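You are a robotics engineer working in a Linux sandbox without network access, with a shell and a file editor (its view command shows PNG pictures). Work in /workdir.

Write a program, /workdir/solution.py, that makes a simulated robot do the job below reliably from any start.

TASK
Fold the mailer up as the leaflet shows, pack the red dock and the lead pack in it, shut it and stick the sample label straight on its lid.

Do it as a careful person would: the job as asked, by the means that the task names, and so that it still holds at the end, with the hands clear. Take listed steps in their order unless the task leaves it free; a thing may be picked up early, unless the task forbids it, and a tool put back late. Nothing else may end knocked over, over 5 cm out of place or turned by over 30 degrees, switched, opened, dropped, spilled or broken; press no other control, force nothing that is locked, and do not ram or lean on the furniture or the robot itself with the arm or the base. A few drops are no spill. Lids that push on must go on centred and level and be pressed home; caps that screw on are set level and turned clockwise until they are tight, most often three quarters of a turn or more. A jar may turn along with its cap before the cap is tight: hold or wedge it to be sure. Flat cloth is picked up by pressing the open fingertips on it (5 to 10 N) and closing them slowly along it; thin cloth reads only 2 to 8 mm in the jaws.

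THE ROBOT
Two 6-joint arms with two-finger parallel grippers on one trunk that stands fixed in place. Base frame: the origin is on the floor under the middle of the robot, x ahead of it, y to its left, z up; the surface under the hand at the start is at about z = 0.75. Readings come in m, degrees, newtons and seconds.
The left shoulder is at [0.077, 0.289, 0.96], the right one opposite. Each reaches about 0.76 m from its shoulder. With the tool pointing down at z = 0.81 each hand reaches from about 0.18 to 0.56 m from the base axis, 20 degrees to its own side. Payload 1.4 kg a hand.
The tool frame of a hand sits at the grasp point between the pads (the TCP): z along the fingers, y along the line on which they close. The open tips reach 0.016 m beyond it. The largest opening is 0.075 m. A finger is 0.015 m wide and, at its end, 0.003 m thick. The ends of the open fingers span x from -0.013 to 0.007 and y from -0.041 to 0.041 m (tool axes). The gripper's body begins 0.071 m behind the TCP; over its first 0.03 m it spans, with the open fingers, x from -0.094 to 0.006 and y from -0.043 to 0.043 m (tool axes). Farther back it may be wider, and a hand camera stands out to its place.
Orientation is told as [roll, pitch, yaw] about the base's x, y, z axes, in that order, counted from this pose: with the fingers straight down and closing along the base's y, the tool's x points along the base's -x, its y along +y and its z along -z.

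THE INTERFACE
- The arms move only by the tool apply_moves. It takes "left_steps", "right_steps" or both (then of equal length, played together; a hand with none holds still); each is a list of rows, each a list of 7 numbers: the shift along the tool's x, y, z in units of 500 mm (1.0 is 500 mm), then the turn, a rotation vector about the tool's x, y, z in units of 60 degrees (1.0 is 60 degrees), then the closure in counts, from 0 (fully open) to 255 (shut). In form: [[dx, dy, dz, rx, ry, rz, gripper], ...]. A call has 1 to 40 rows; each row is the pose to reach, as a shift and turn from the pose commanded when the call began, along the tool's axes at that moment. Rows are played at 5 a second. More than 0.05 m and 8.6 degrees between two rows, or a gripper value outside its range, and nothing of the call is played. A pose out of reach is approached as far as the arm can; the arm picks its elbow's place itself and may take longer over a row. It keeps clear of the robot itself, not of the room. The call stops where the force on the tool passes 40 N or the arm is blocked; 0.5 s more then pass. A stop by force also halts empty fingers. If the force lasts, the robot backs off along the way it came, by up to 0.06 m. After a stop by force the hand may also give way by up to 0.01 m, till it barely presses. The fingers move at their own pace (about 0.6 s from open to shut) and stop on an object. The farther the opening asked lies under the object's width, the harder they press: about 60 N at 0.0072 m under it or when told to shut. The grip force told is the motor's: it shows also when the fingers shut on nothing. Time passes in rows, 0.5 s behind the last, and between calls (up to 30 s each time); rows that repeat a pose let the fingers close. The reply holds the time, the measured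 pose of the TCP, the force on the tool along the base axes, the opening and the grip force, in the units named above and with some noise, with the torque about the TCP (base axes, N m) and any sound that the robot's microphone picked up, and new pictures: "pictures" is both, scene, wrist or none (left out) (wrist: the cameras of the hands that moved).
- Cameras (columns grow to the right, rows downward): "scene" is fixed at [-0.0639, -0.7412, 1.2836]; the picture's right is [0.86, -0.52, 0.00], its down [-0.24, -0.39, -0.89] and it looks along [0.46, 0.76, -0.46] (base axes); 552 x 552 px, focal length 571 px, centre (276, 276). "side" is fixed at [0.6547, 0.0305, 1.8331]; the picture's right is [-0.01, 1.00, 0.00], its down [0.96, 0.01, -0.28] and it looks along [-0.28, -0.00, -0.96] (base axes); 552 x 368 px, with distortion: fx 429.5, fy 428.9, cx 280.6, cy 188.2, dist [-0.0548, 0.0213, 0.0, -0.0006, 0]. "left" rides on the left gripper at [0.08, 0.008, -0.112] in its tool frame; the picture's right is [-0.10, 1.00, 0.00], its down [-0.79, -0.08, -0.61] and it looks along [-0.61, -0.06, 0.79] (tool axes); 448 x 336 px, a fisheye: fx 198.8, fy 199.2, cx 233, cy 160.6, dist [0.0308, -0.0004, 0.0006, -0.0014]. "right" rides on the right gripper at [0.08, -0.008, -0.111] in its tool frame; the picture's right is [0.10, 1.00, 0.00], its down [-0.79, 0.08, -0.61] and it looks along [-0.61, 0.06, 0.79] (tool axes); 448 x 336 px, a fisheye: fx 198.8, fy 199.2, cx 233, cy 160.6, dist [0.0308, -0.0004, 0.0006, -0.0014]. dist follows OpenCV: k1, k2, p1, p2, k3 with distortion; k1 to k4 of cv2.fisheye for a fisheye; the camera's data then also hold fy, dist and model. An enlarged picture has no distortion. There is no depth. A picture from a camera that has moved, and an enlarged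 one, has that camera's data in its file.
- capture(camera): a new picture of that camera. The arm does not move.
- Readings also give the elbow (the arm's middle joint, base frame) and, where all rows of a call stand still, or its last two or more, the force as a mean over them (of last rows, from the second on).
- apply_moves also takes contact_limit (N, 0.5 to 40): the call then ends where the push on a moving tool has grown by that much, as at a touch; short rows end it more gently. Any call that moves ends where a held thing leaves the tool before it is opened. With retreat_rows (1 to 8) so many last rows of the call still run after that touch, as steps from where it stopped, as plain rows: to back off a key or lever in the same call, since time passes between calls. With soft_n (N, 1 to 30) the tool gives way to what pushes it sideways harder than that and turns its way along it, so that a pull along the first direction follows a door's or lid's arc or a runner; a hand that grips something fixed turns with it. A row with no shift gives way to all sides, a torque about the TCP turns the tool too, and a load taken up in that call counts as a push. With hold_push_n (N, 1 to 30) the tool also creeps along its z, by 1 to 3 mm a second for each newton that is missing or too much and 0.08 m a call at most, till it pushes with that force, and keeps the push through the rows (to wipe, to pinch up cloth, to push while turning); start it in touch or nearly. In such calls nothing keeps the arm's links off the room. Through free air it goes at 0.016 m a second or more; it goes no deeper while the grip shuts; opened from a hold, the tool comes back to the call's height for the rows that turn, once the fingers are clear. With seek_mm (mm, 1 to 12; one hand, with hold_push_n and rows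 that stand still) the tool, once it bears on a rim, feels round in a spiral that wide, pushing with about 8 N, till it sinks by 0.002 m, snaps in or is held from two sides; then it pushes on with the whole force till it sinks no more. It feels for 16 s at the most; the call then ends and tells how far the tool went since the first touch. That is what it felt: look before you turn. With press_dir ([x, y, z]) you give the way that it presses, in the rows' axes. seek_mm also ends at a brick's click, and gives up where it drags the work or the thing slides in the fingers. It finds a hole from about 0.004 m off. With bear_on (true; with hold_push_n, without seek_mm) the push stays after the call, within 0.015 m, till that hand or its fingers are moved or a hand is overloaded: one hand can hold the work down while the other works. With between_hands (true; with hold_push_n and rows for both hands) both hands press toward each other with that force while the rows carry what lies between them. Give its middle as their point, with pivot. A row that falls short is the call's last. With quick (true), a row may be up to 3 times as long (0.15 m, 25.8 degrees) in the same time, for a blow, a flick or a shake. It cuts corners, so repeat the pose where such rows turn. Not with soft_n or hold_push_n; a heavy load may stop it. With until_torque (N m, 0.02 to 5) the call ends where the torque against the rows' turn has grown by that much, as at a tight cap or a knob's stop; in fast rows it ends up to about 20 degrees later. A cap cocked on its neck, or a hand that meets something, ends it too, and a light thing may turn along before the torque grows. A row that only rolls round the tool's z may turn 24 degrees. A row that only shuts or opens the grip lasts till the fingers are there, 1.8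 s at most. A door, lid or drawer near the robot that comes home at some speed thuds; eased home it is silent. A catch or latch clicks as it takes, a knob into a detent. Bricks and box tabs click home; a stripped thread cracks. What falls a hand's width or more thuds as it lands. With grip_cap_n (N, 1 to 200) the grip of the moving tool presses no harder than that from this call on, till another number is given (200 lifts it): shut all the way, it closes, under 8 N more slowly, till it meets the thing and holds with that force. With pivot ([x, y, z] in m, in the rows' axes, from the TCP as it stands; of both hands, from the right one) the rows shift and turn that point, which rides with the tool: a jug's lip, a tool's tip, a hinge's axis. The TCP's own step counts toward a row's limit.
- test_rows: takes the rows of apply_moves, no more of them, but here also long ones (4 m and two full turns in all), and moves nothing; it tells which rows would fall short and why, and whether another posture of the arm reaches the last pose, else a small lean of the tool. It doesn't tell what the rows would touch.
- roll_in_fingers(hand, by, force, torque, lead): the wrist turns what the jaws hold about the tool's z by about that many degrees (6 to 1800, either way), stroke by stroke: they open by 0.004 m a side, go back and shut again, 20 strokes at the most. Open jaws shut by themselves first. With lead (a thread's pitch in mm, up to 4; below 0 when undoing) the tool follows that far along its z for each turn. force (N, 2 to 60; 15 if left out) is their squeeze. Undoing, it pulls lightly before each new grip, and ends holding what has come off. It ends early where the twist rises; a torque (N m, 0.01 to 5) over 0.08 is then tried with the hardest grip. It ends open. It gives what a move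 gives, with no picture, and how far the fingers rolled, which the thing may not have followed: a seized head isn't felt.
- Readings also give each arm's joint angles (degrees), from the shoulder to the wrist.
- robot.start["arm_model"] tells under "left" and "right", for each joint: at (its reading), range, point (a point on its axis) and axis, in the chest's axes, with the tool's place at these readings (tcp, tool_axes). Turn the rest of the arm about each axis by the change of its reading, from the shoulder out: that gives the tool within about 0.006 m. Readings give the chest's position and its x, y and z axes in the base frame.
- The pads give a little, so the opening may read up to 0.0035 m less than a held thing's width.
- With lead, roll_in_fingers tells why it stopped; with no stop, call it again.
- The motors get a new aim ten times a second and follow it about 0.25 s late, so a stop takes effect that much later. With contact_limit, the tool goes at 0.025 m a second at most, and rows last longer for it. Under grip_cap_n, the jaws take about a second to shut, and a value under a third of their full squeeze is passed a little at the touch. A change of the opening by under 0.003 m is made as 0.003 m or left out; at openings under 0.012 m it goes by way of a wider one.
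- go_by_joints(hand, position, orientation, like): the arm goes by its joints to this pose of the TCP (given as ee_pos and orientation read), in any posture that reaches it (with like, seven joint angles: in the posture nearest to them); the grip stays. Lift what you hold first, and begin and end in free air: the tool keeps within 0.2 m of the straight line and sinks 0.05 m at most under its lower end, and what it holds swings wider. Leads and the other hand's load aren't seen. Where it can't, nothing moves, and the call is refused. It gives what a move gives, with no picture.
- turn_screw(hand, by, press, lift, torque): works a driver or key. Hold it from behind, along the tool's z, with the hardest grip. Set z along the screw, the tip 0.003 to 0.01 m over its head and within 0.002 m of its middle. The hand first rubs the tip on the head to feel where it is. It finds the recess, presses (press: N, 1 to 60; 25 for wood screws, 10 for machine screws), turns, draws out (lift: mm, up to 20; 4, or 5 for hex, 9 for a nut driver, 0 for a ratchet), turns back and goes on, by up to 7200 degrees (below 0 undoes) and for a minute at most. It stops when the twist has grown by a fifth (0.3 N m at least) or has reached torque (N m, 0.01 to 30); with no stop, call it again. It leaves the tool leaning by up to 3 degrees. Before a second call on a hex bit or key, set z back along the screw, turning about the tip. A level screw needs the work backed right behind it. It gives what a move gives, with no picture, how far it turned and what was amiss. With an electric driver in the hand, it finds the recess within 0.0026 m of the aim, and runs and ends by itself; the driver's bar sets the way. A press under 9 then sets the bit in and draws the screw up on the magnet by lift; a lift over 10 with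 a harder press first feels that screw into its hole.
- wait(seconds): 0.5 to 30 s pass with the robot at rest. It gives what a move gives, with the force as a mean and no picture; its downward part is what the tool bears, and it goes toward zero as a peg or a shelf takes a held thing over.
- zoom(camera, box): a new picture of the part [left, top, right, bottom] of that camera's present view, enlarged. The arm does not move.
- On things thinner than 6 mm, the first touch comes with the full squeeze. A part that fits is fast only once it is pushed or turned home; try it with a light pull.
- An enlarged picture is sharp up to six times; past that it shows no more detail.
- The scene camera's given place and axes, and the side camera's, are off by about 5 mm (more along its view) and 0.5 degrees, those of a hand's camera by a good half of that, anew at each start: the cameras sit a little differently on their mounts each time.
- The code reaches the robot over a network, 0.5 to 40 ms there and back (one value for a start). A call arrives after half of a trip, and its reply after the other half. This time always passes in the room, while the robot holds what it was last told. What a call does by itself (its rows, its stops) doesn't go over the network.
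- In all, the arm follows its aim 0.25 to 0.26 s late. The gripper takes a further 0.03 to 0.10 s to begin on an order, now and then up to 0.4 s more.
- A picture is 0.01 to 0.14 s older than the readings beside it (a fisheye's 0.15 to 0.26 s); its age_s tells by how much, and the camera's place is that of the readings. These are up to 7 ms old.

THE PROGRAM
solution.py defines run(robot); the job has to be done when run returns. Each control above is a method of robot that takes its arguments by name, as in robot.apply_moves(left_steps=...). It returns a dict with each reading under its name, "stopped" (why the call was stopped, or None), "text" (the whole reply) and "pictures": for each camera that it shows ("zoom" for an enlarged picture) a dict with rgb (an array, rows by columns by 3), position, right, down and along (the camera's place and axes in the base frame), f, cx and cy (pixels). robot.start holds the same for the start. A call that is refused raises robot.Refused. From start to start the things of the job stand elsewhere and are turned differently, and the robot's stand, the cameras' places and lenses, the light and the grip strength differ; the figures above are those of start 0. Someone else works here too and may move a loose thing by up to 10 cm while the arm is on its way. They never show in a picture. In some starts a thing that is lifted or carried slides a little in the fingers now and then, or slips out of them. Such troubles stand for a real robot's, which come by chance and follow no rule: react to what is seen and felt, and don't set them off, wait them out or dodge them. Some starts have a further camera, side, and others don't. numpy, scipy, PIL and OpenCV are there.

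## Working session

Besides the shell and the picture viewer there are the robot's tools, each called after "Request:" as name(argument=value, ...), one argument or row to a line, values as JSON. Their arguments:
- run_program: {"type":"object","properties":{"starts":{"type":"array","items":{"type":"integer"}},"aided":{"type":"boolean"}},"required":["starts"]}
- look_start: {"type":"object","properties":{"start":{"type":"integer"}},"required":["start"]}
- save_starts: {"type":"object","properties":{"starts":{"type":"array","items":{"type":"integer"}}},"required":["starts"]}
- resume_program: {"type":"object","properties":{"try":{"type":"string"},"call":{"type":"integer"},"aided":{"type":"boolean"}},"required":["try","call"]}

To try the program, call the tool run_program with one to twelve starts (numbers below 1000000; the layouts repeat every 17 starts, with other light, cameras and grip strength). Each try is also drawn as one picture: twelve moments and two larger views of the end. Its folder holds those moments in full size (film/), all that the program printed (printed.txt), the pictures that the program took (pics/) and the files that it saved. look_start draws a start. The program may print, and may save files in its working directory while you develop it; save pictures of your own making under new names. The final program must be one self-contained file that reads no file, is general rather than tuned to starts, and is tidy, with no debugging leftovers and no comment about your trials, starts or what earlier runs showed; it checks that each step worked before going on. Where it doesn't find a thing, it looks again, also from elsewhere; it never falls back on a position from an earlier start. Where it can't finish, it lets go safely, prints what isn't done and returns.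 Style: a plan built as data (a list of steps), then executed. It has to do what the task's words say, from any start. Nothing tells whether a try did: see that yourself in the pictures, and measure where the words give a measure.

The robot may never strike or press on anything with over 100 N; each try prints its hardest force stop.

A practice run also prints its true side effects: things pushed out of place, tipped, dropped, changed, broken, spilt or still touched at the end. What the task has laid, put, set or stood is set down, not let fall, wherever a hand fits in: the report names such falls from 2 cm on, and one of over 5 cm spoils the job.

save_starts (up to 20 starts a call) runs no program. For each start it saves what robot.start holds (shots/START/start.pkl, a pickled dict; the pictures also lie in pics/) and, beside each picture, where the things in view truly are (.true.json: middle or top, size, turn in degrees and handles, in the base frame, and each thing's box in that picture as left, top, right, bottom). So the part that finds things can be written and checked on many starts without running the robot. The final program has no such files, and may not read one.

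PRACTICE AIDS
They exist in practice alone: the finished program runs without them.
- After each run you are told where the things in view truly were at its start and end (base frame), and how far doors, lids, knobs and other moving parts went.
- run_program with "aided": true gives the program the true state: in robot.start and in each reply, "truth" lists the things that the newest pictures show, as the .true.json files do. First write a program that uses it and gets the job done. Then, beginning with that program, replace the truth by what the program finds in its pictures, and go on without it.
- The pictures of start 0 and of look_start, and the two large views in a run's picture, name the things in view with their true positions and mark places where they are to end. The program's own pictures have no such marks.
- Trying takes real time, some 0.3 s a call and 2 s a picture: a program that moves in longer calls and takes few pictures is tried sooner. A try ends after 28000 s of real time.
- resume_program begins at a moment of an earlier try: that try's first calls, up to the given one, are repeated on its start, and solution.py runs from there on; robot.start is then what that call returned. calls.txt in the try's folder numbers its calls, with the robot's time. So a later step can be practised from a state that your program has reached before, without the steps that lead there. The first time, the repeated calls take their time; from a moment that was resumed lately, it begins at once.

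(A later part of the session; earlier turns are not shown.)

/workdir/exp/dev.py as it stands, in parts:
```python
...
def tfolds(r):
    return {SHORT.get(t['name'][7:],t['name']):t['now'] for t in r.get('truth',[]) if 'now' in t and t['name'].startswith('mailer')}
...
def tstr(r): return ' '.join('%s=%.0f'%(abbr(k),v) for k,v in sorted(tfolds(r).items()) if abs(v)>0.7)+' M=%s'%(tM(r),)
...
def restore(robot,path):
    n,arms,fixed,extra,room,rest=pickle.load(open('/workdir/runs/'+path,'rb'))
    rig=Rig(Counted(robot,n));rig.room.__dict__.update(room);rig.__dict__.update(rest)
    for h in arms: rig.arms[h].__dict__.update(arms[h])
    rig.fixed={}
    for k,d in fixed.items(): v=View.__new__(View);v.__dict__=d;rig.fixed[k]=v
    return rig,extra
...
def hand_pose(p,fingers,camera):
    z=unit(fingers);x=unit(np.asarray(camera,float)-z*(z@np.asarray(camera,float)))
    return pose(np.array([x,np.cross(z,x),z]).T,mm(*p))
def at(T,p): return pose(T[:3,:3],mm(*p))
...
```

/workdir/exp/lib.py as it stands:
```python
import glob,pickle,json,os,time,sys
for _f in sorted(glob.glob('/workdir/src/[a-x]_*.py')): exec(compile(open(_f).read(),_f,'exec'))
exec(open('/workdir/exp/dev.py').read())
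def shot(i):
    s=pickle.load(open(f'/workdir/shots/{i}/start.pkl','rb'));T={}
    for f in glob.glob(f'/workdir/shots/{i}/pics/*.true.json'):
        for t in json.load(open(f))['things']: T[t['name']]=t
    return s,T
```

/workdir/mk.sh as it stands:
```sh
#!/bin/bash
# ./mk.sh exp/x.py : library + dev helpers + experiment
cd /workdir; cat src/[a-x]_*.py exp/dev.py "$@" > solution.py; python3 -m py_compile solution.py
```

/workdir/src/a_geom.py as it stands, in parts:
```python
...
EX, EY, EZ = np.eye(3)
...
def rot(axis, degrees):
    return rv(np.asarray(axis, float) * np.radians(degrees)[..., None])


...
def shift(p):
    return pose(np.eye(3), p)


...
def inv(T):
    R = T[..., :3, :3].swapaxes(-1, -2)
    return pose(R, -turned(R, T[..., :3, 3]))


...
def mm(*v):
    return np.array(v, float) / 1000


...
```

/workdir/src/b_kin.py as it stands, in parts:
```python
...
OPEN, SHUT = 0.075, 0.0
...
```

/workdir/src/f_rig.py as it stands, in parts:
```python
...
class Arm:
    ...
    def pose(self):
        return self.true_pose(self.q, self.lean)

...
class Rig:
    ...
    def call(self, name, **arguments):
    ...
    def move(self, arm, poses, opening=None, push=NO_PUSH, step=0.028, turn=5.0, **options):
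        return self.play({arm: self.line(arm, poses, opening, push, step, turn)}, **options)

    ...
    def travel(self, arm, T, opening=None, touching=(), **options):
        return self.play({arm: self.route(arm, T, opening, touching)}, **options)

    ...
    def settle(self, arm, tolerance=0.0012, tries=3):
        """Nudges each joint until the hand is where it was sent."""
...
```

```bash
cd /workdir && cat exp/dev.py exp/f4.py exp/e11.py dry.py; ls runs | tail -5; ls start0/pics
```

```text
import pickle, os
np.set_printoptions(precision=3, suppress=True, linewidth=170)
def save(name,img): cv2.imwrite(name+'.png',np.ascontiguousarray(img[...,::-1]))
def fzoom(rig,cn,p,rad,name=None):
    V=rig.fixed[cn]
    u,v=V.project(p);k=V.f[0]*rad/np.linalg.norm(p-V.T[:3,3]);a=V.size[0]/V.size[1]
    r=rig.call('zoom',camera=cn,box=[int(max(0,u-k*a)),int(max(0,v-k)),int(min(V.size[0],u+k*a)),int(min(V.size[1],v+k))])
    if name: save(name,r['pictures']['zoom']['rgb'])
    return r
SHORT={'front wall':'front','back wall':'back','lid':'lid','tuck flap':'tuck'}
for _s in SIDE:
    SHORT.update({_s+' front ear':'front ear '+_s,_s+' back ear':'back ear '+_s,_s+' lid wing':'wing '+_s,_s+' outer wall':'outer '+_s,_s+' wall top':'top '+_s,_s+' inner wall':'inner '+_s})
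def tfolds(r):
    return {SHORT.get(t['name'][7:],t['name']):t['now'] for t in r.get('truth',[]) if 'now' in t and t['name'].startswith('mailer')}
def tM(r):
    for t in r.get('truth',[]):
        if t['name']=='mailer': return t['centre'],t['yaw']+90,t['tilt']
def abbr(k): return ''.join(w[0] for w in k.split()).upper() if ' ' in k else k
def tstr(r): return ' '.join('%s=%.0f'%(abbr(k),v) for k,v in sorted(tfolds(r).items()) if abs(v)>0.7)+' M=%s'%(tM(r),)
class Counted:
    def __init__(s,robot,n=0): s.robot=robot;s.n=n;s.start=robot.start;s.Refused=robot.Refused
    def __getattr__(s,k):
        f=getattr(s.robot,k)
        def g(**kw):
            s.n+=1
            return f(**kw)
        return g
def checkpoint(rig,name,**extra):
    rig.call('wait',seconds=0.5)
    rest={k:v for k,v in rig.__dict__.items() if k not in('robot','reply','arms','left','right','room','fixed')}
    pickle.dump((rig.robot.n,{h:a.__dict__ for h,a in rig.arms.items()},{k:v.__dict__ for k,v in rig.fixed.items()},extra,rig.room.__dict__,rest),open('ck_%s.pkl'%name,'wb'))
    print('CK',name,'call',rig.robot.n)
def restore(robot,path):
    n,arms,fixed,extra,room,rest=pickle.load(open('/workdir/runs/'+path,'rb'))
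    rig=Rig(Counted(robot,n));rig.room.__dict__.update(room);rig.__dict__.update(rest)
    for h in arms: rig.arms[h].__dict__.update(arms[h])
    rig.fixed={}
    for k,d in fixed.items(): v=View.__new__(View);v.__dict__=d;rig.fixed[k]=v
    return rig,extra
def true_M(r):
    T={t['name']:t for t in r.get('truth',[])}
    if 'mailer' not in T: return None
    c=T['mailer']['centre'];yaws=[T['mailer']['yaw']+90]
    for n,o in(('front wall',90),('back wall',-90),('left outer wall',0),('right outer wall',180)):
        if 'mailer '+n in T: a=T['mailer '+n]['axis'];yaws.append(yaws[0]+wrap(np.degrees(np.arctan2(a[1],a[0]))-o-yaws[0]))
    return flat_pose(c[0],c[1],np.mean(yaws))
def true_look(rig,expect={}):
    """aided stand-in for the cameras"""
    r=rig.call('capture',camera='side')
    if not r.get('truth'): rig.room.folds.update(expect);return
    f=tfolds(r);M=true_M(r)
    for cam in('scene','right','left'):
        if len(f)<16 or M is None: r=rig.call('capture',camera=cam);f.update(tfolds(r));M=true_M(r) if M is None else M
    if len(f)<16: print('   unseen',[abbr(k) for k in PANELS if k not in f][1:])
    rig.room.folds.update({**{k:0 for k in PANELS if k!="floor"},**rig.room.folds,**f})
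    if M is not None:
        if not hasattr(rig,'tfix'): rig.tfix=inv(M)@rig.room.M
        rig.room.M=M@rig.tfix
    print('  ',' '.join('%s=%.0f'%(abbr(k),v) for k,v in sorted(rig.room.folds.items()) if abs(v)>1.5),'M',(rig.room.M[:2,3]*1e3).round(),round(float(yaw_of(rig.room.M)),1))
def hand_pose(p,fingers,camera):
    z=unit(fingers);x=unit(np.asarray(camera,float)-z*(z@np.asarray(camera,float)))
    return pose(np.array([x,np.cross(z,x),z]).T,mm(*p))
def at(T,p): return pose(T[:3,:3],mm(*p))
def rel(M,a): return ((inv(M)@a.pose)[:3,3]*1e3).round(1)
WATCH=[]
def true_things(rig,start=9):
    """dev: obstacles of a start from the saved truth"""
    import json,glob
    T={}
    for f in glob.glob('/workdir/shots/%d/pics/*.true.json'%start):
        for t in json.load(open(f))['things']: T[t['name']]=t
    for n,m in(('red dock','dock'),('lead pack','pack'),('sample tray','tray'),('sample label','label')):
        t=T[n];rig.room.things[m]=block(flat_pose(*t['centre'][:2],t['yaw']),*t['size'][:2],0,t['foot_top_z'][1]-TABLE_Z)
def home(rig):
    for a in rig.arms.values():
        if gap(a.goal,home_pose(a))[0]>0.01: rig.travel(a,home_pose(a))
def ang(rig,*names): f=tfolds(rig.reply);return '/'.join('%.0f'%f.get(n,-99) for n in names)
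def why(st,room,others=None):
    """dev: tightness per key and kind"""
    arm=st.arm;print('why',arm.hand,st.x.round(1))
    for n,(k,T,push) in enumerate(zip(st.keys,st.poses(st.x[None]),st.pushes)):
        q=ik(arm.hand,T);b=arm_balls(arm.hand,q,k['opening']);led=q-arm.offset+give(arm.hand,q,push)
        c=room.crowding(b,k['folds'],st.touching,st.reach)[0];w=''
        if c>0.4:
            bb=np.repeat(b,len(RADII),0);bb[~np.eye(len(RADII),dtype=bool)]=[0.4,0,2];cc=room.crowding(bb,k['folds'],st.touching,st.reach);j=cc.argmax();w='ball%d@%s'%(j,(apply(inv(room.M),b[0,j])*1e3).round())
        s=max(strain(q-arm.offset)[0],strain(led)[0]);o=others.crowding(b)[0] if others else 0
        if max(c,s,o)>0.4: print('  key',n,'room %.1f %s strain %.1f %s other %.1f'%(c,w,s,np.degrees(q[0]).round() if s>0.4 else '',o))
def run(robot):
    rig,X=restore(robot,'029_start9/ck_moved.pkl');L,R=rig.left,rig.right;M=rig.room.M
    H=hand_pose((25,30,1.6),(0.0,-1.0,-1),(-0.6,1,0));rig.travel(L,M@shift(mm(0,0,30))@H,SHUT);rig.move(L,M@shift(mm(0,0,8))@H);rig.move(L,[M@H,M@H],push=[-1.5*EZ,-16*EZ],step=0.002)
    rig.call('capture',camera='side')
    Y=-30;op=0.05
    sg=np.sign(hand_pose((0,0,0),(0,0,-1),(0,-1,0))[0,1])*-1
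    def P(p): return M@at(pose(rot(EX,side)@rot(EY,-lean),0*EX)@hand_pose((0,0,0),(0,0,-1),(0,-1,0)),p)@shift(mm(-5 if side else 0,-25*sg,0))
    now=lambda:((inv(M)@R.pose@shift(mm(5 if side else 0,25*sg,0)))[:3,3]*1e3)
    def go(p,f=(0,0,0),step=0.003): rig.move(R,P(p),step=step,turn=6,push=M[:3,:3]@f)
    side,lean=0,4
    def J(): print('  miss',np.degrees(R.aim-R.q).round(2),'lean',R.lean.round(1),'give',np.degrees(give('right',R.aim,R.push)).round(2),R.force)
    rig.travel(R,P((-123,Y,25)),op)
    base=dict(push=5,step=0.003,land=2,side=0,lean=4)
    for ch in({},dict(push=8),dict(push=3),dict(side=8),dict(side=25),dict(lean=0.5),dict(lean=-2.5,side=0)):
      c={**base,**ch};side,lean=c['side'],c['lean'];out=[]
      if lean<0: continue
      for rep in range(2):
        go((-121,Y,8),step=0.012);rig.settle(R,tries=1)
        rig.move(R,[P((-121,Y,1)),P((-115,Y,1))],step=0.0025,push=np.array([[0,0,-c['land']],[c['push'],0,-c['land']]])@M[:3,:3].T);p0=now()
        if rep==0 and not ch: J()
        th=np.radians([5,10,15,20]);cs,sn=np.cos(th),np.sin(th)
        rig.move(R,[P(p0+(64-64*a,0,64*b)) for a,b in zip(cs,sn)],step=c['step'],push=np.c_[c['push']*cs,0*cs,-c['push']*sn+4*th]@M[:3,:3].T)
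        if rep==0 and not ch: J()
        if rep==1: rig.settle(R,tries=1)
        if rep==1 and not ch: J()
        out.append('%s(%.0f)'%(ang(rig,'front'),now()[0]-p0[0]))
        go((-125,Y,30),step=0.012)
      print(ch,*out,'rest',tfolds(rig.reply).get('front'))
def run(robot):
    rig,X=restore(robot,'008_start9/ck_cal.pkl');M=X['M'];L,R=rig.left,rig.right
    Y=-22
    H=hand_pose((40,-10,7),(0.0,-1.2,-1),(-1,0.6,0))
    above(rig,L,M@H);rig.move(L,M@H);rig.move(L,M@at(H,(40,-10,3)),step=0.005,push=(0,0,-14))
    print(rel(M,L))
    rig.call('capture',camera='side')
    for lean,side,op in((4,12,0.05),(4,25,0.05),(9,0,0.05),(4,0,0.05)):
        F=pose(rot(EX,side)@rot(EY,-lean),0*EX)@hand_pose((0,0,0),(0,0,-1),(0,-1,0))
        O=shift(-mm(5 if side else 0,np.sign(F[0,1])*(2.5 if op==0 else -500*op),0))
        P=lambda p:M@at(F,p)@O
        now=lambda:(inv(M)@R.pose@inv(O))[:3,3]*1e3
        def go(p,f=(0,0,0)):
            rig.move(R,P(p),step=0.003,push=M[:3,:3]@f);return '%.1f,%.1f:%.1f'%(*now()[::2],tfolds(rig.reply).get('front',0))
        try:
            rig.move(R,P((-123,Y,25)),opening=op) if (lean,side)!=(4,12) else above(rig,R,P((-123,Y,8)),17,op)
            rig.move(R,P((-121,Y,8)));rig.settle(R)
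            go((-121,Y,2),(0,0,-2));out=[go((-115,Y,2),(6,0,-2))]
            p0=now();r=64
            for th in(5,9,13,17):
                c,s=np.cos(np.radians(th)),np.sin(np.radians(th))
                out.append(go(p0+(r-r*c+0.1*th,0,r*s),(5*c,0,-5*s+1)))
                if now()[0]>-100: break
            print(lean,side,op,out)
            if (lean,side)!=(4,0): go((-125,Y,20));print(tstr(rig.reply).split('M=')[0])
        except Trouble as e: print('CLASH',lean,side,e)
    for th in(22,28,35,45,55):
        c,s=np.cos(np.radians(th)),np.sin(np.radians(th))
        print(th,go(p0+(r-r*c+0.1*th,0,r*s),(5*c,0,-5*s+1.5)),R.force)
    O=shift(-mm(0,np.sign(F[0,1])*-10,0));r=52
    F=pose(rot(EX,20)@rot(EY,-15),0*EX)@hand_pose((0,0,0),(0,0,-1),(0,-1,0))
    Q=lambda t:(-51-r*np.cos(np.radians(t)),Y,r*np.sin(np.radians(t)))
    rig.move(R,P(Q(40)),opening=0.02,step=0.005)
    O=shift(-mm(0,np.sign(F[0,1])*2.5,0))
    rig.move(R,P(Q(10)),step=0.005);print(tstr(rig.reply));rig.grip(R,SHUT)
    for th in(60,75,90,105,120,135):
        go(Q(th-12));print(th,go(Q(th)),R.force,go(Q(th-40)))
    go((-130,Y,50))
    for k in range(3): rig.call('wait',seconds=10);print(tstr(rig.reply))
"""dry.py RUN/ck.pkl : runs solution.py on an ideal fake robot (reach check only)"""
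import sys,pickle,io,contextlib,traceback,os
import numpy as np
G={'__name__':'sol'};exec(compile(open('/workdir/solution.py').read(),'solution.py','exec'),G)
globals().update({k:G[k] for k in('fk','ik','pose','rv','Rotation','DOWN','FRICTION','BACKLASH')})
n,arms,fixed,extra,*_=pickle.load(open('/workdir/runs/'+sys.argv[1],'rb'))
S=pickle.load(open('/workdir/shots/9/start.pkl','rb'))
class Fake:
    class Refused(Exception): pass
    def __init__(s):
        s.q={h:a['q'].copy() for h,a in arms.items()};s.t=0;s.w={h:a['width'] for h,a in arms.items()};s.start=s.reply()
    def reply(s):
        r={'text':'','stopped':None,'t':s.t,'truth':[],'pictures':dict(S['pictures'],zoom=S['pictures']['scene'])}
        for h,q in s.q.items():
            T=fk(h,q)@G['inv'](G['TIP']);r[h+'_ee_pos']=T[:3,3];r[h+'_orientation']=Rotation.from_matrix(T[:3,:3]@DOWN).as_euler('xyz',degrees=True)
            r[h+'_joint angles']=np.insert(np.degrees(q),2,0);r[h+'_gripper_width']=s.w[h];r[h+'_contact_force']=r[h+'_mean force']=r[h+'_torque']=[0,0,0];r[h+'_gripper_force']=0
        return r
    def apply_moves(s,**k):
        for h in s.q:
            if h+'_steps' in k:
                rows=np.array(k[h+'_steps']);assert len(rows)<=40
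                Ds=[np.eye(4)]+[pose(rv(np.radians(60*r[3:6])),0.5*r[:3]) for r in rows]
                for A,B in zip(Ds,Ds[1:]):
                    d,a=G['gap'](A,B)
                    if d>0.05 or a>8.6: print('ROW TOO LONG',h,d,a)
                s.w[h]=0.075*(1-rows[-1,6]/255);n=len(rows)
                s.q[h]=RIG[0].arms[h].aim.copy()
        s.t+=0.5+0.2*n
        return s.reply()
    def __getattr__(s,k): return lambda **kw:s.reply()
RIG=[];_i=G['Rig'].__init__
def init(self,*a): _i(self,*a);RIG[:]=[self]
G['Rig'].__init__=init
os.makedirs('/tmp/dry',exist_ok=True);os.chdir('/tmp/dry')
f=Fake();out=io.StringIO()
try:
    with contextlib.redirect_stdout(out): G['run'](f)
    print('dry ok, t=%.0f'%f.t, out.getvalue()[-int(sys.argv[2]):] if len(sys.argv)>2 else '')
except Exception: print(out.getvalue()[-300:]);print(''.join(traceback.format_exc().splitlines(True)[3:])[-700:])
for l in out.getvalue().splitlines():
    if 'TOO LONG' in l or 'CLASH' in l: print(l)
028_start9
029_start9
030_start9
031_start9
032_start9
000_left.json
000_left.png
000_right.json
000_right.png
000_scene.json
000_scene.png
000_side.json
000_side.png
```

View /workdir/start0/pics/000_scene.png

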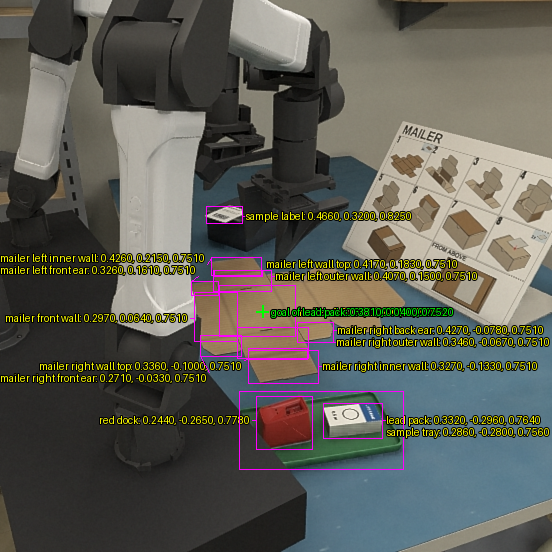

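```bash
cd /workdir && ls v | head -50; cat exp/maps.py; ls shots | wc -l; ls runs/032_start9
```

```text
a.png
b.png
b0.png
b1.png
b2.png
b3.png
b4.png
b5.png
cal.pkl
cal2.pkl
rect.png
exec(open('exp/lib.py').read())
tiles=[]
for i in range(17):
    s,T=shot(i);v=View(s['pictures']['side']);st=0.003
    xs=np.arange(1.0,-0.05,-st);ys=np.arange(0.7,-0.65,-st)
    g=np.stack(np.meshgrid(xs,ys,[.75],indexing='ij'),-1)[:,:,0];uv=v.project(g);im=(v.colours(uv)*v.inside(uv)[...,None]).astype('u1').copy()
    px=lambda x,y:(int((0.7-y)/st),int((1.0-x)/st))
    for y in(.3,-.3): cv2.circle(im,px(.06,y),4,(255,0,0),-1);cv2.circle(im,px(.06,y),int(.5/st),(255,255,0),1)
    cv2.circle(im,px(.35,0),3,(0,255,0),-1);cv2.putText(im,str(i),(5,20),0,0.7,(255,255,255),2);tiles.append(im)
tiles+=[0*im]*3
save('v/a',np.vstack([np.hstack(tiles[k:k+4]) for k in range(0,20,4)]))
37
calls.txt
film
film.png
pics
printed.txt
solution.py
```

```bash
cd /workdir && cat >> exp/dev.py <<'EOF'
def log(*a):
    with open('log.txt','a') as f: print(*a,file=f)
EOF
cat > exp/f5.py <<'EOF'
def run(robot):
    rig,X=restore(robot,'029_start9/ck_moved.pkl');L,R=rig.left,rig.right;M=rig.room.M
    H=hand_pose((35,20,1.6),(0.0,-0.55,-1),(-0.3,1,0));rig.travel(L,M@shift(mm(0,0,30))@H,SHUT);rig.move(L,M@shift(mm(0,0,8))@H);rig.move(L,[M@H,M@H],push=[-1.5*EZ,-20*EZ],step=0.002)
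    rig.call('capture',camera='side')
    Y=-30;op=0.05
    sg=np.sign(hand_pose((0,0,0),(0,0,-1),(0,-1,0))[0,1])*-1
    def P(p): return M@at(pose(rot(EX,side)@rot(EY,-lean),0*EX)@hand_pose((0,0,0),(0,0,-1),(0,-1,0)),p)@shift(mm(-5 if side else 0,-25*sg,0))
    now=lambda:((inv(M)@R.pose@shift(mm(5 if side else 0,25*sg,0)))[:3,3]*1e3)
    def go(p,f=(0,0,0),step=0.003): rig.move(R,P(p),step=step,turn=6,push=M[:3,:3]@f)
    side,lean=12,4
    rig.travel(R,P((-123,Y,25)),op)
    base=dict(push=5,land=2,side=12,lean=2,wait=0)
    for ch in({},dict(wait=1),dict(lean=-3),dict(lean=-8),dict(lean=6),dict(land=7),dict(push=3.5),dict(push=6.5),dict(side=25),dict(side=0),dict(side=0,lean=-3),dict(push=8)):
      c={**base,**ch};side,lean=c['side'],c['lean']
      for rep in range(2):
        go((-121,Y,8),step=0.012);rig.settle(R,tries=1)
        rig.move(R,[P((-121,Y,1)),P((-115,Y,1))],step=0.0025,push=np.array([[0,0,-c['land']],[c['push'],0,-c['land']]])@M[:3,:3].T);p0=now()
        zx=(inv(M)@R.pose)[:3,2];out=['p0 %.1f,%.1f lean %.1f|'%(p0[0],p0[2],np.degrees(np.arctan2(zx[0],-zx[2])))]
        for th in range(4,33,4):
            a,b=np.cos(np.radians(th)),np.sin(np.radians(th));f=min(2.4,0.095*th)
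            go(p0+(64-64*a,0,64*b),(c['push']*a+f*b,0,-c['push']*b+f*a))
            t=tfolds(rig.reply).get('front',0);d=now()-p0-(64,0,0);d=d@rot(EY,t)
            out.append('%.1f:%.1f,%.1f'%(t,-d[0]-64,d[2]))
            if c['wait'] and 8<t<13:
                for w in(2,6): rig.call('wait',seconds=w);out.append('w%.1f'%tfolds(rig.reply).get('front',0))
            if t>17 or d[2]>8 or -d[0]<55: break
        log(ch,*out)
        go(now()+(-3,0,2),step=0.01);go((-125,Y,30),step=0.012)
    log('rest',tstr(rig.reply))
EOF
./mk.sh exp/f5.py && python3 dry.py 029_start9/ck_moved.pkl
```

```text
dry ok, t=178 
```

Request:
resume_program(
  try="029_start9",
  call=58,
  aided=true,
)

```text
start 9: the program crashed; ended at 111 s after 16 calls; force stops 0; side effects: sample box is still touched; picture: runs/033_start9/film.png
truly, at the start (base frame, m): mailer middle [0.413, 0.03, 0.751], turned -87.0 degrees; red dock middle [0.404, -0.253, 0.779], turned 143.0 degrees; mailer inside top [0.417, 0.03, 0.752], turned -87.0 degrees; lead pack middle [0.344, -0.325, 0.765], turned 137.0 degrees; sample label middle [0.396, 0.39, 0.825], turned -60.0 degrees; mailer right inner wall middle [0.423, -0.15, 0.751], turned to -0.1 degrees (shut 90.0, open 0.0); sample tray middle [0.375, -0.288, 0.757], turned 140.0 degrees; mailer right wall top middle [0.421, -0.117, 0.751], turned to -0.1 degrees (shut 90.0, open 0.0); mailer right front ear middle [0.337, -0.075, 0.751], turned to 0.0 degrees (shut 90.0, open 0.0); mailer right outer wall middle [0.419, -0.083, 0.751], turned to 0.1 degrees (shut 90.0, open 0.0); mailer left front ear middle [0.327, 0.127, 0.751], turned to 0.0 degrees (shut 90.0, open 0.0); mailer front wall middle [0.331, 0.026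, 0.751], turned to 0.0 degrees (shut 90.0, open 0.0); mailer right back ear middle [0.5, -0.066, 0.751], turned to -0.0 degrees (shut 90.0, open 0.0); mailer left outer wall middle [0.407, 0.143, 0.751], turned to 0.0 degrees (shut 90.0, open 0.0); mailer left wall top middle [0.406, 0.177, 0.751], turned to -0.0 degrees (shut 90.0, open 0.0); mailer left inner wall middle [0.404, 0.211, 0.751], turned to -0.0 degrees (shut 90.0, open 0.0)
truly, at the end (base frame, m): mailer middle [0.396, 0.046, 0.751], turned -86.0 degrees; red dock middle [0.4, -0.252, 0.778], turned 145.0 degrees; mailer inside top [0.399, 0.047, 0.752], turned -86.0 degrees; lead pack middle [0.342, -0.325, 0.764], turned 139.0 degrees; sample label middle [0.396, 0.39, 0.825], turned -60.0 degrees; mailer back wall middle [0.478, 0.052, 0.751], turned to 0.0 degrees (shut 90.0, open 0.0); mailer front wall middle [0.313, 0.041, 0.751], turned to 0.0 degrees (shut 90.0, open 0.0); mailer left back ear middle [0.47, 0.152, 0.751], turned to 0.0 degrees (shut 90.0, open 0.0); mailer left outer wall middle [0.388, 0.159, 0.751], turned to 0.0 degrees (shut 90.0, open 0.0); mailer right front ear middle [0.321, -0.06, 0.751], turned to 0.1 degrees (shut 90.0, open 0.0); mailer right outer wall middle [0.403, -0.066, 0.751], turned to 0.0 degrees (shut 90.0, open 0.0); mailer left wall top middle [0.385, 0.193, 0.751], turned to -0.0 degrees (shut 90.0, open 0.0); mailer lid middle [0.56, 0.058, 0.751], turned to -0.0 degrees (shut 90.0, open 0.0); mailer left front ear middle [0.308, 0.141, 0.751], turned to 0.0 degrees (shut 90.0, open 0.0); mailer right back ear middle [0.483, -0.049, 0.751], turned to 0.0 degrees (shut 90.0, open 0.0); mailer left lid wing middle [0.554, 0.154, 0.751], turned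 to 0.0 degrees (shut 90.0, open 0.0)
truly, parts that move: mailer right inner wall turns from 90 (shut) to 0 (open) degrees: -0.1 at the start, -0.1 to -0 on the way, -0 at the end; mailer right wall top turns from 90 (shut) to 0 (open) degrees: -0.1 at the start, -0.1 to -0 on the way, -0 at the end; mailer right front ear turns from 90 (shut) to 0 (open) degrees: 0 at the start, 0 to 0.1 on the way, 0.1 at the end; mailer right outer wall turns from 90 (shut) to 0 (open) degrees: 0.1 at the start, 0 to 0.1 on the way, 0 at the end; mailer left front ear turns from 90 (shut) to 0 (open) degrees: 0 at the start, 0 to 0.1 on the way, 0 at the end; mailer front wall turns from 90 (shut) to 0 (open) degrees: 0 at the start, 0 to 13 on the way, 0 at the end; mailer right back ear turns from 90 (shut) to 0 (open) degrees: -0 at the start, -0 to -0 on the way, 0 at the end; mailer left outer wall turns from 90 (shut) to 0 (open) degrees: 0 at the start, 0 to 0 on the way, 0 at the end
   ! 73 right hand out of reach, approached as far as the arm can: row 1 (row 1: the arm would meet the other arm; short by 0.012 m and 3.0 degrees)
Traceback (most recent call last):
  File "solution.py", line 1192, in run
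    go(now()+(-3,0,2),step=0.01);go((-125,Y,30),step=0.012)
    ~~^^^^^^^^^^^^^^^^^^^^^^^^^^
  File "solution.py", line 1173, in go
    def go(p,f=(0,0,0),step=0.003): rig.move(R,P(p),step=step,turn=6,push=M[:3,:3]@f)
                                    ~~~~~~~~^^^^^^^^^^^^^^^^^^^^^^^^^^^^^^^^^^^^^^^^^
  File "solution.py", line 657, in move
    return self.play({arm: self.line(arm, poses, opening, push, step, turn)}, **options)
           ~~~~~~~~~^^^^^^^^^^^^^^^^^^^^^^^^^^^^^^^^^^^^^^^^^^^^^^^^^^^^^^^^^^^^^^^^^^^^
  File "solution.py", line 640, in play
    return self.send({arm: arm.commands([part[np.ceil(stretch * len(part) - 1e-9).astype(int) - 1] for part in track])
           ~~~~~~~~~^^^^^^^^^^^^^^^^^^^^^^^^^^^^^^^^^^^^^^^^^^^^^^^^^^^^^^^^^^^^^^^^^^^^^^^^^^^^^^^^^^^^^^^^^^^^^^^^^^
  File "solution.py", line 633, in send
    raise Trouble('a move fell short: %s' % (reply['stopped'] or 'out of reach'))
<run_path>.Trouble: a move fell short: out of reach
```

```bash
cd /workdir && cat runs/033_start9/log.txt; sed -i 's/H=hand_pose((35,20,1.6),(0.0,-0.55,-1),(-0.3,1,0))/H=hand_pose((35,30,1.6),(0.0,-0.8,-1),(-0.5,1,0))/' exp/f5.py; ./mk.sh exp/f5.py && python3 dry.py 029_start9/ck_moved.pkl
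```

```text
{} p0 -115.1,2.2 lean 2.4| 0.2:-0.4,-0.1 1.6:-0.7,0.2 6.1:-0.8,0.3 9.2:-0.7,0.2 13.0:-0.8,0.4 0.0:-37.2,30.3
dry ok, t=178 
```

Request:
resume_program(
  try="029_start9",
  call=58,
  aided=true,
)

```text
start 9: the program crashed; ended at 334 s after 210 calls; force stops 0; side effects: sample box is still touched; sample box front is still touched; picture: runs/034_start9/film.png
truly, at the start (base frame, m): mailer middle [0.413, 0.03, 0.751], turned -87.0 degrees; red dock middle [0.404, -0.253, 0.779], turned 143.0 degrees; mailer inside top [0.417, 0.03, 0.752], turned -87.0 degrees; lead pack middle [0.344, -0.325, 0.765], turned 137.0 degrees; sample label middle [0.396, 0.39, 0.825], turned -60.0 degrees; mailer right inner wall middle [0.423, -0.15, 0.751], turned to -0.1 degrees (shut 90.0, open 0.0); sample tray middle [0.375, -0.288, 0.757], turned 140.0 degrees; mailer right wall top middle [0.421, -0.117, 0.751], turned to -0.1 degrees (shut 90.0, open 0.0); mailer right front ear middle [0.337, -0.075, 0.751], turned to 0.0 degrees (shut 90.0, open 0.0); mailer right outer wall middle [0.419, -0.083, 0.751], turned to 0.1 degrees (shut 90.0, open 0.0); mailer left front ear middle [0.327, 0.127, 0.751], turned to 0.0 degrees (shut 90.0, open 0.0); mailer front wall middle [0.331, 0.026, 0.751], turned to 0.0 degrees (shut 90.0, open 0.0); mailer right back ear middle [0.5, -0.066, 0.751], turned to -0.0 degrees (shut 90.0, open 0.0); mailer left outer wall middle [0.407, 0.143, 0.751], turned to 0.0 degrees (shut 90.0, open 0.0); mailer left wall top middle [0.406, 0.177, 0.751], turned to -0.0 degrees (shut 90.0, open 0.0); mailer left inner wall middle [0.404, 0.211, 0.751], turned to -0.0 degrees (shut 90.0, open 0.0)
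truly, at the end (base frame, m): mailer middle [0.398, 0.045, 0.751], turned -86.0 degrees; red dock middle [0.4, -0.252, 0.778], turned 145.0 degrees; mailer inside top [0.402, 0.045, 0.752], turned -86.0 degrees; lead pack middle [0.342, -0.325, 0.764], turned 139.0 degrees; sample label middle [0.396, 0.39, 0.825], turned -60.0 degrees; mailer front wall middle [0.316, 0.038, 0.753], turned to 3.1 degrees (shut 90.0, open 0.0); mailer back wall middle [0.481, 0.051, 0.751], turned to 0.0 degrees (shut 90.0, open 0.0); mailer left back ear middle [0.471, 0.151, 0.751], turned to 0.0 degrees (shut 90.0, open 0.0); mailer left outer wall middle [0.389, 0.157, 0.751], turned to 0.0 degrees (shut 90.0, open 0.0); mailer right front ear middle [0.325, -0.062, 0.753], turned to 0.1 degrees (shut 90.0, open 0.0); mailer right outer wall middle [0.407, -0.068, 0.751], turned to 0.0 degrees (shut 90.0, open 0.0); mailer left wall top middle [0.387, 0.192, 0.751], turned to -0.0 degrees (shut 90.0, open 0.0); mailer left front ear middle [0.309, 0.139, 0.753], turned to 0.1 degrees (shut 90.0, open 0.0); mailer lid middle [0.562, 0.057, 0.751], turned to -0.0 degrees (shut 90.0, open 0.0); mailer left lid wing middle [0.556, 0.153, 0.751], turned to 0.0 degrees (shut 90.0, open 0.0); mailer right wall top middle [0.409, -0.102, 0.751], turned to -0.0 degrees (shut 90.0, open 0.0)
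truly, parts that move: mailer right inner wall turns from 90 (shut) to 0 (open) degrees: -0.1 at the start, -0.1 to -0 on the way, -0 at the end; mailer right wall top turns from 90 (shut) to 0 (open) degrees: -0.1 at the start, -0.1 to -0 on the way, -0 at the end; mailer right front ear turns from 90 (shut) to 0 (open) degrees: 0 at the start, 0 to 0.1 on the way, 0.1 at the end; mailer right outer wall turns from 90 (shut) to 0 (open) degrees: 0.1 at the start, 0 to 0.1 on the way, 0 at the end; mailer left front ear turns from 90 (shut) to 0 (open) degrees: 0 at the start, 0 to 0.1 on the way, 0.1 at the end; mailer front wall turns from 90 (shut) to 0 (open) degrees: 0 at the start, 0 to 21.9 on the way, 3.1 at the end; mailer right back ear turns from 90 (shut) to 0 (open) degrees: -0 at the start, -0 to -0 on the way, 0 at the end; mailer left outer wall turns from 90 (shut) to 0 (open) degrees: 0 at the start, 0 to 0 on the way, 0 at the end
   ! 267 right hand out of reach, approached as far as the arm can: row 3 (row 3: the arm would meet the other arm; short by 0.004 m and 0.0 degrees)
Traceback (most recent call last):
  File "solution.py", line 1185, in run
    go(p0+(64-64*a,0,64*b),(c['push']*a+f*b,0,-c['push']*b+f*a))
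    ~~^^^^^^^^^^^^^^^^^^^^^^^^^^^^^^^^^^^^^^^^^^^^^^^^^^^^^^^^^^
  File "solution.py", line 1173, in go
    def go(p,f=(0,0,0),step=0.003): rig.move(R,P(p),step=step,turn=6,push=M[:3,:3]@f)
                                    ~~~~~~~~^^^^^^^^^^^^^^^^^^^^^^^^^^^^^^^^^^^^^^^^^
  File "solution.py", line 657, in move
    return self.play({arm: self.line(arm, poses, opening, push, step, turn)}, **options)
           ~~~~~~~~~^^^^^^^^^^^^^^^^^^^^^^^^^^^^^^^^^^^^^^^^^^^^^^^^^^^^^^^^^^^^^^^^^^^^
  File "solution.py", line 640, in play
    return self.send({arm: arm.commands([part[np.ceil(stretch * len(part) - 1e-9).astype(int) - 1] for part in track])
           ~~~~~~~~~^^^^^^^^^^^^^^^^^^^^^^^^^^^^^^^^^^^^^^^^^^^^^^^^^^^^^^^^^^^^^^^^^^^^^^^^^^^^^^^^^^^^^^^^^^^^^^^^^^
  File "solution.py", line 633, in send
    raise Trouble('a move fell short: %s' % (reply['stopped'] or 'out of reach'))
<run_path>.Trouble: a move fell short: out of reach
```

```bash
cd /workdir && cat runs/034_start9/log.txt
```

```text
{} p0 -115.2,2.2 lean 2.6| 0.8:-0.4,0.1 2.3:-0.6,0.2 6.1:-0.6,0.4 9.2:-0.7,0.3 12.7:-0.8,0.3 0.2:-38.7,31.2
{} p0 -115.0,2.3 lean 2.3| 1.2:-0.5,0.1 3.1:-0.7,0.3 5.6:-0.9,0.3 9.9:-0.7,0.3 12.7:-1.2,0.6 0.0:-24.7,24.2
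{'wait': 1} p0 -114.6,2.2 lean 2.3| 0.3:-0.4,0.3 2.6:-0.3,0.3 6.7:-0.4,0.2 9.5:-0.6,0.1 w9.5 w9.5 13.1:-1.1,0.4 0.0:-33.6,28.4
{'wait': 1} p0 -114.7,2.2 lean 2.4| 0.1:-0.7,0.2 2.7:-0.8,0.1 6.4:-1.0,0.1 10.4:-1.2,0.3 w10.5 w10.5 13.1:-1.5,0.4 0.2:-38.2,30.9
{'lean': -3} p0 -98.1,3.8 lean 0.4| -0.0:-34.8,9.8
{'lean': -3} p0 -99.3,3.8 lean 0.2| -0.0:-33.2,10.6
{'lean': -8} p0 -111.3,9.7 lean -7.1| 0.0:-32.1,4.3
{'lean': -8} p0 -112.3,9.9 lean -7.3| 0.0:-34.0,3.6
{'lean': 6} p0 -114.2,2.6 lean 6.7| 1.6:-0.5,0.2 2.9:-0.8,0.3 6.4:-0.9,0.2 11.0:-1.0,0.3 13.6:-1.0,0.5 0.2:-34.6,30.7
{'lean': 6} p0 -114.0,2.6 lean 6.5| 2.0:-0.5,-0.1 3.8:-0.8,-0.1 8.4:-0.7,-0.0 10.4:-0.9,-0.2 13.6:-1.2,0.3 0.2:-13.0,20.8
{'land': 7} p0 -118.5,2.0 lean 2.1| 1.1:-6.2,1.0 3.7:-5.8,0.8 6.4:-5.4,1.1 9.5:-4.9,1.0 13.1:-5.0,1.5 0.5:-23.9,22.3
{'land': 7} p0 -117.1,1.9 lean 2.1| 1.2:-4.4,0.9 2.6:-4.2,0.5 6.1:-3.9,0.8 9.8:-4.1,1.0 13.6:-4.1,1.8 0.9:-36.8,29.4
{'push': 3.5} p0 -114.1,2.1 lean 2.4| 1.0:-0.6,0.0 2.5:-0.4,0.1 6.3:-0.7,0.1 10.1:-0.7,0.1 1.1:-15.4,19.9
{'push': 3.5} p0 -113.9,2.1 lean 2.5| 1.3:-0.2,0.2 2.2:-0.6,0.3 6.1:-0.9,0.2 10.7:-0.7,0.2 1.2:-16.8,19.8
{'push': 6.5} p0 -112.7,2.1 lean 2.9| 3.4:-0.5,-0.5 3.4:-0.6,-0.3 5.9:-0.9,-0.5 9.3:-0.9,-0.6 13.5:-1.0,-0.5 16.9:-1.0,-0.4 21.0:-1.2,-0.8
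{'push': 6.5} p0 -112.5,2.3 lean 3.0| 5.1:-0.9,-2.4 6.3:-0.9,-2.4 8.2:-1.0,-2.3 12.2:-1.4,-2.3 16.5:-1.5,-2.3 19.4:-1.7,-2.4
{'side': 25} p0 -113.4,2.5 lean 3.0| 3.0:-0.9,-2.1 6.3:-1.1,-2.3 9.3:-1.1,-2.1 15.1:-1.5,-2.4 17.1:-1.5,-2.2
{'side': 25} p0 -113.3,2.3 lean 3.0| 2.5:-0.8,-1.3 5.3:-0.9,-1.2 9.3:-0.9,-1.4 13.2:-1.0,-1.5 16.9:-1.5,-1.3 21.9:-1.5,-1.5
{'side': 0} p0 -112.0,2.5 lean 2.8| 5.3:-0.6,-3.3 8.8:-1.0,-3.6 9.8:-1.1,-3.3 13.5:-1.5,-3.2 17.2:-1.5,-3.3
{'side': 0} p0 -111.9,2.2 lean 2.9| 6.7:-0.4,-3.1 8.9:-0.7,-3.2 9.0:-0.9,-3.0 13.2:-1.3,-2.9 17.2:-1.5,-3.0
```

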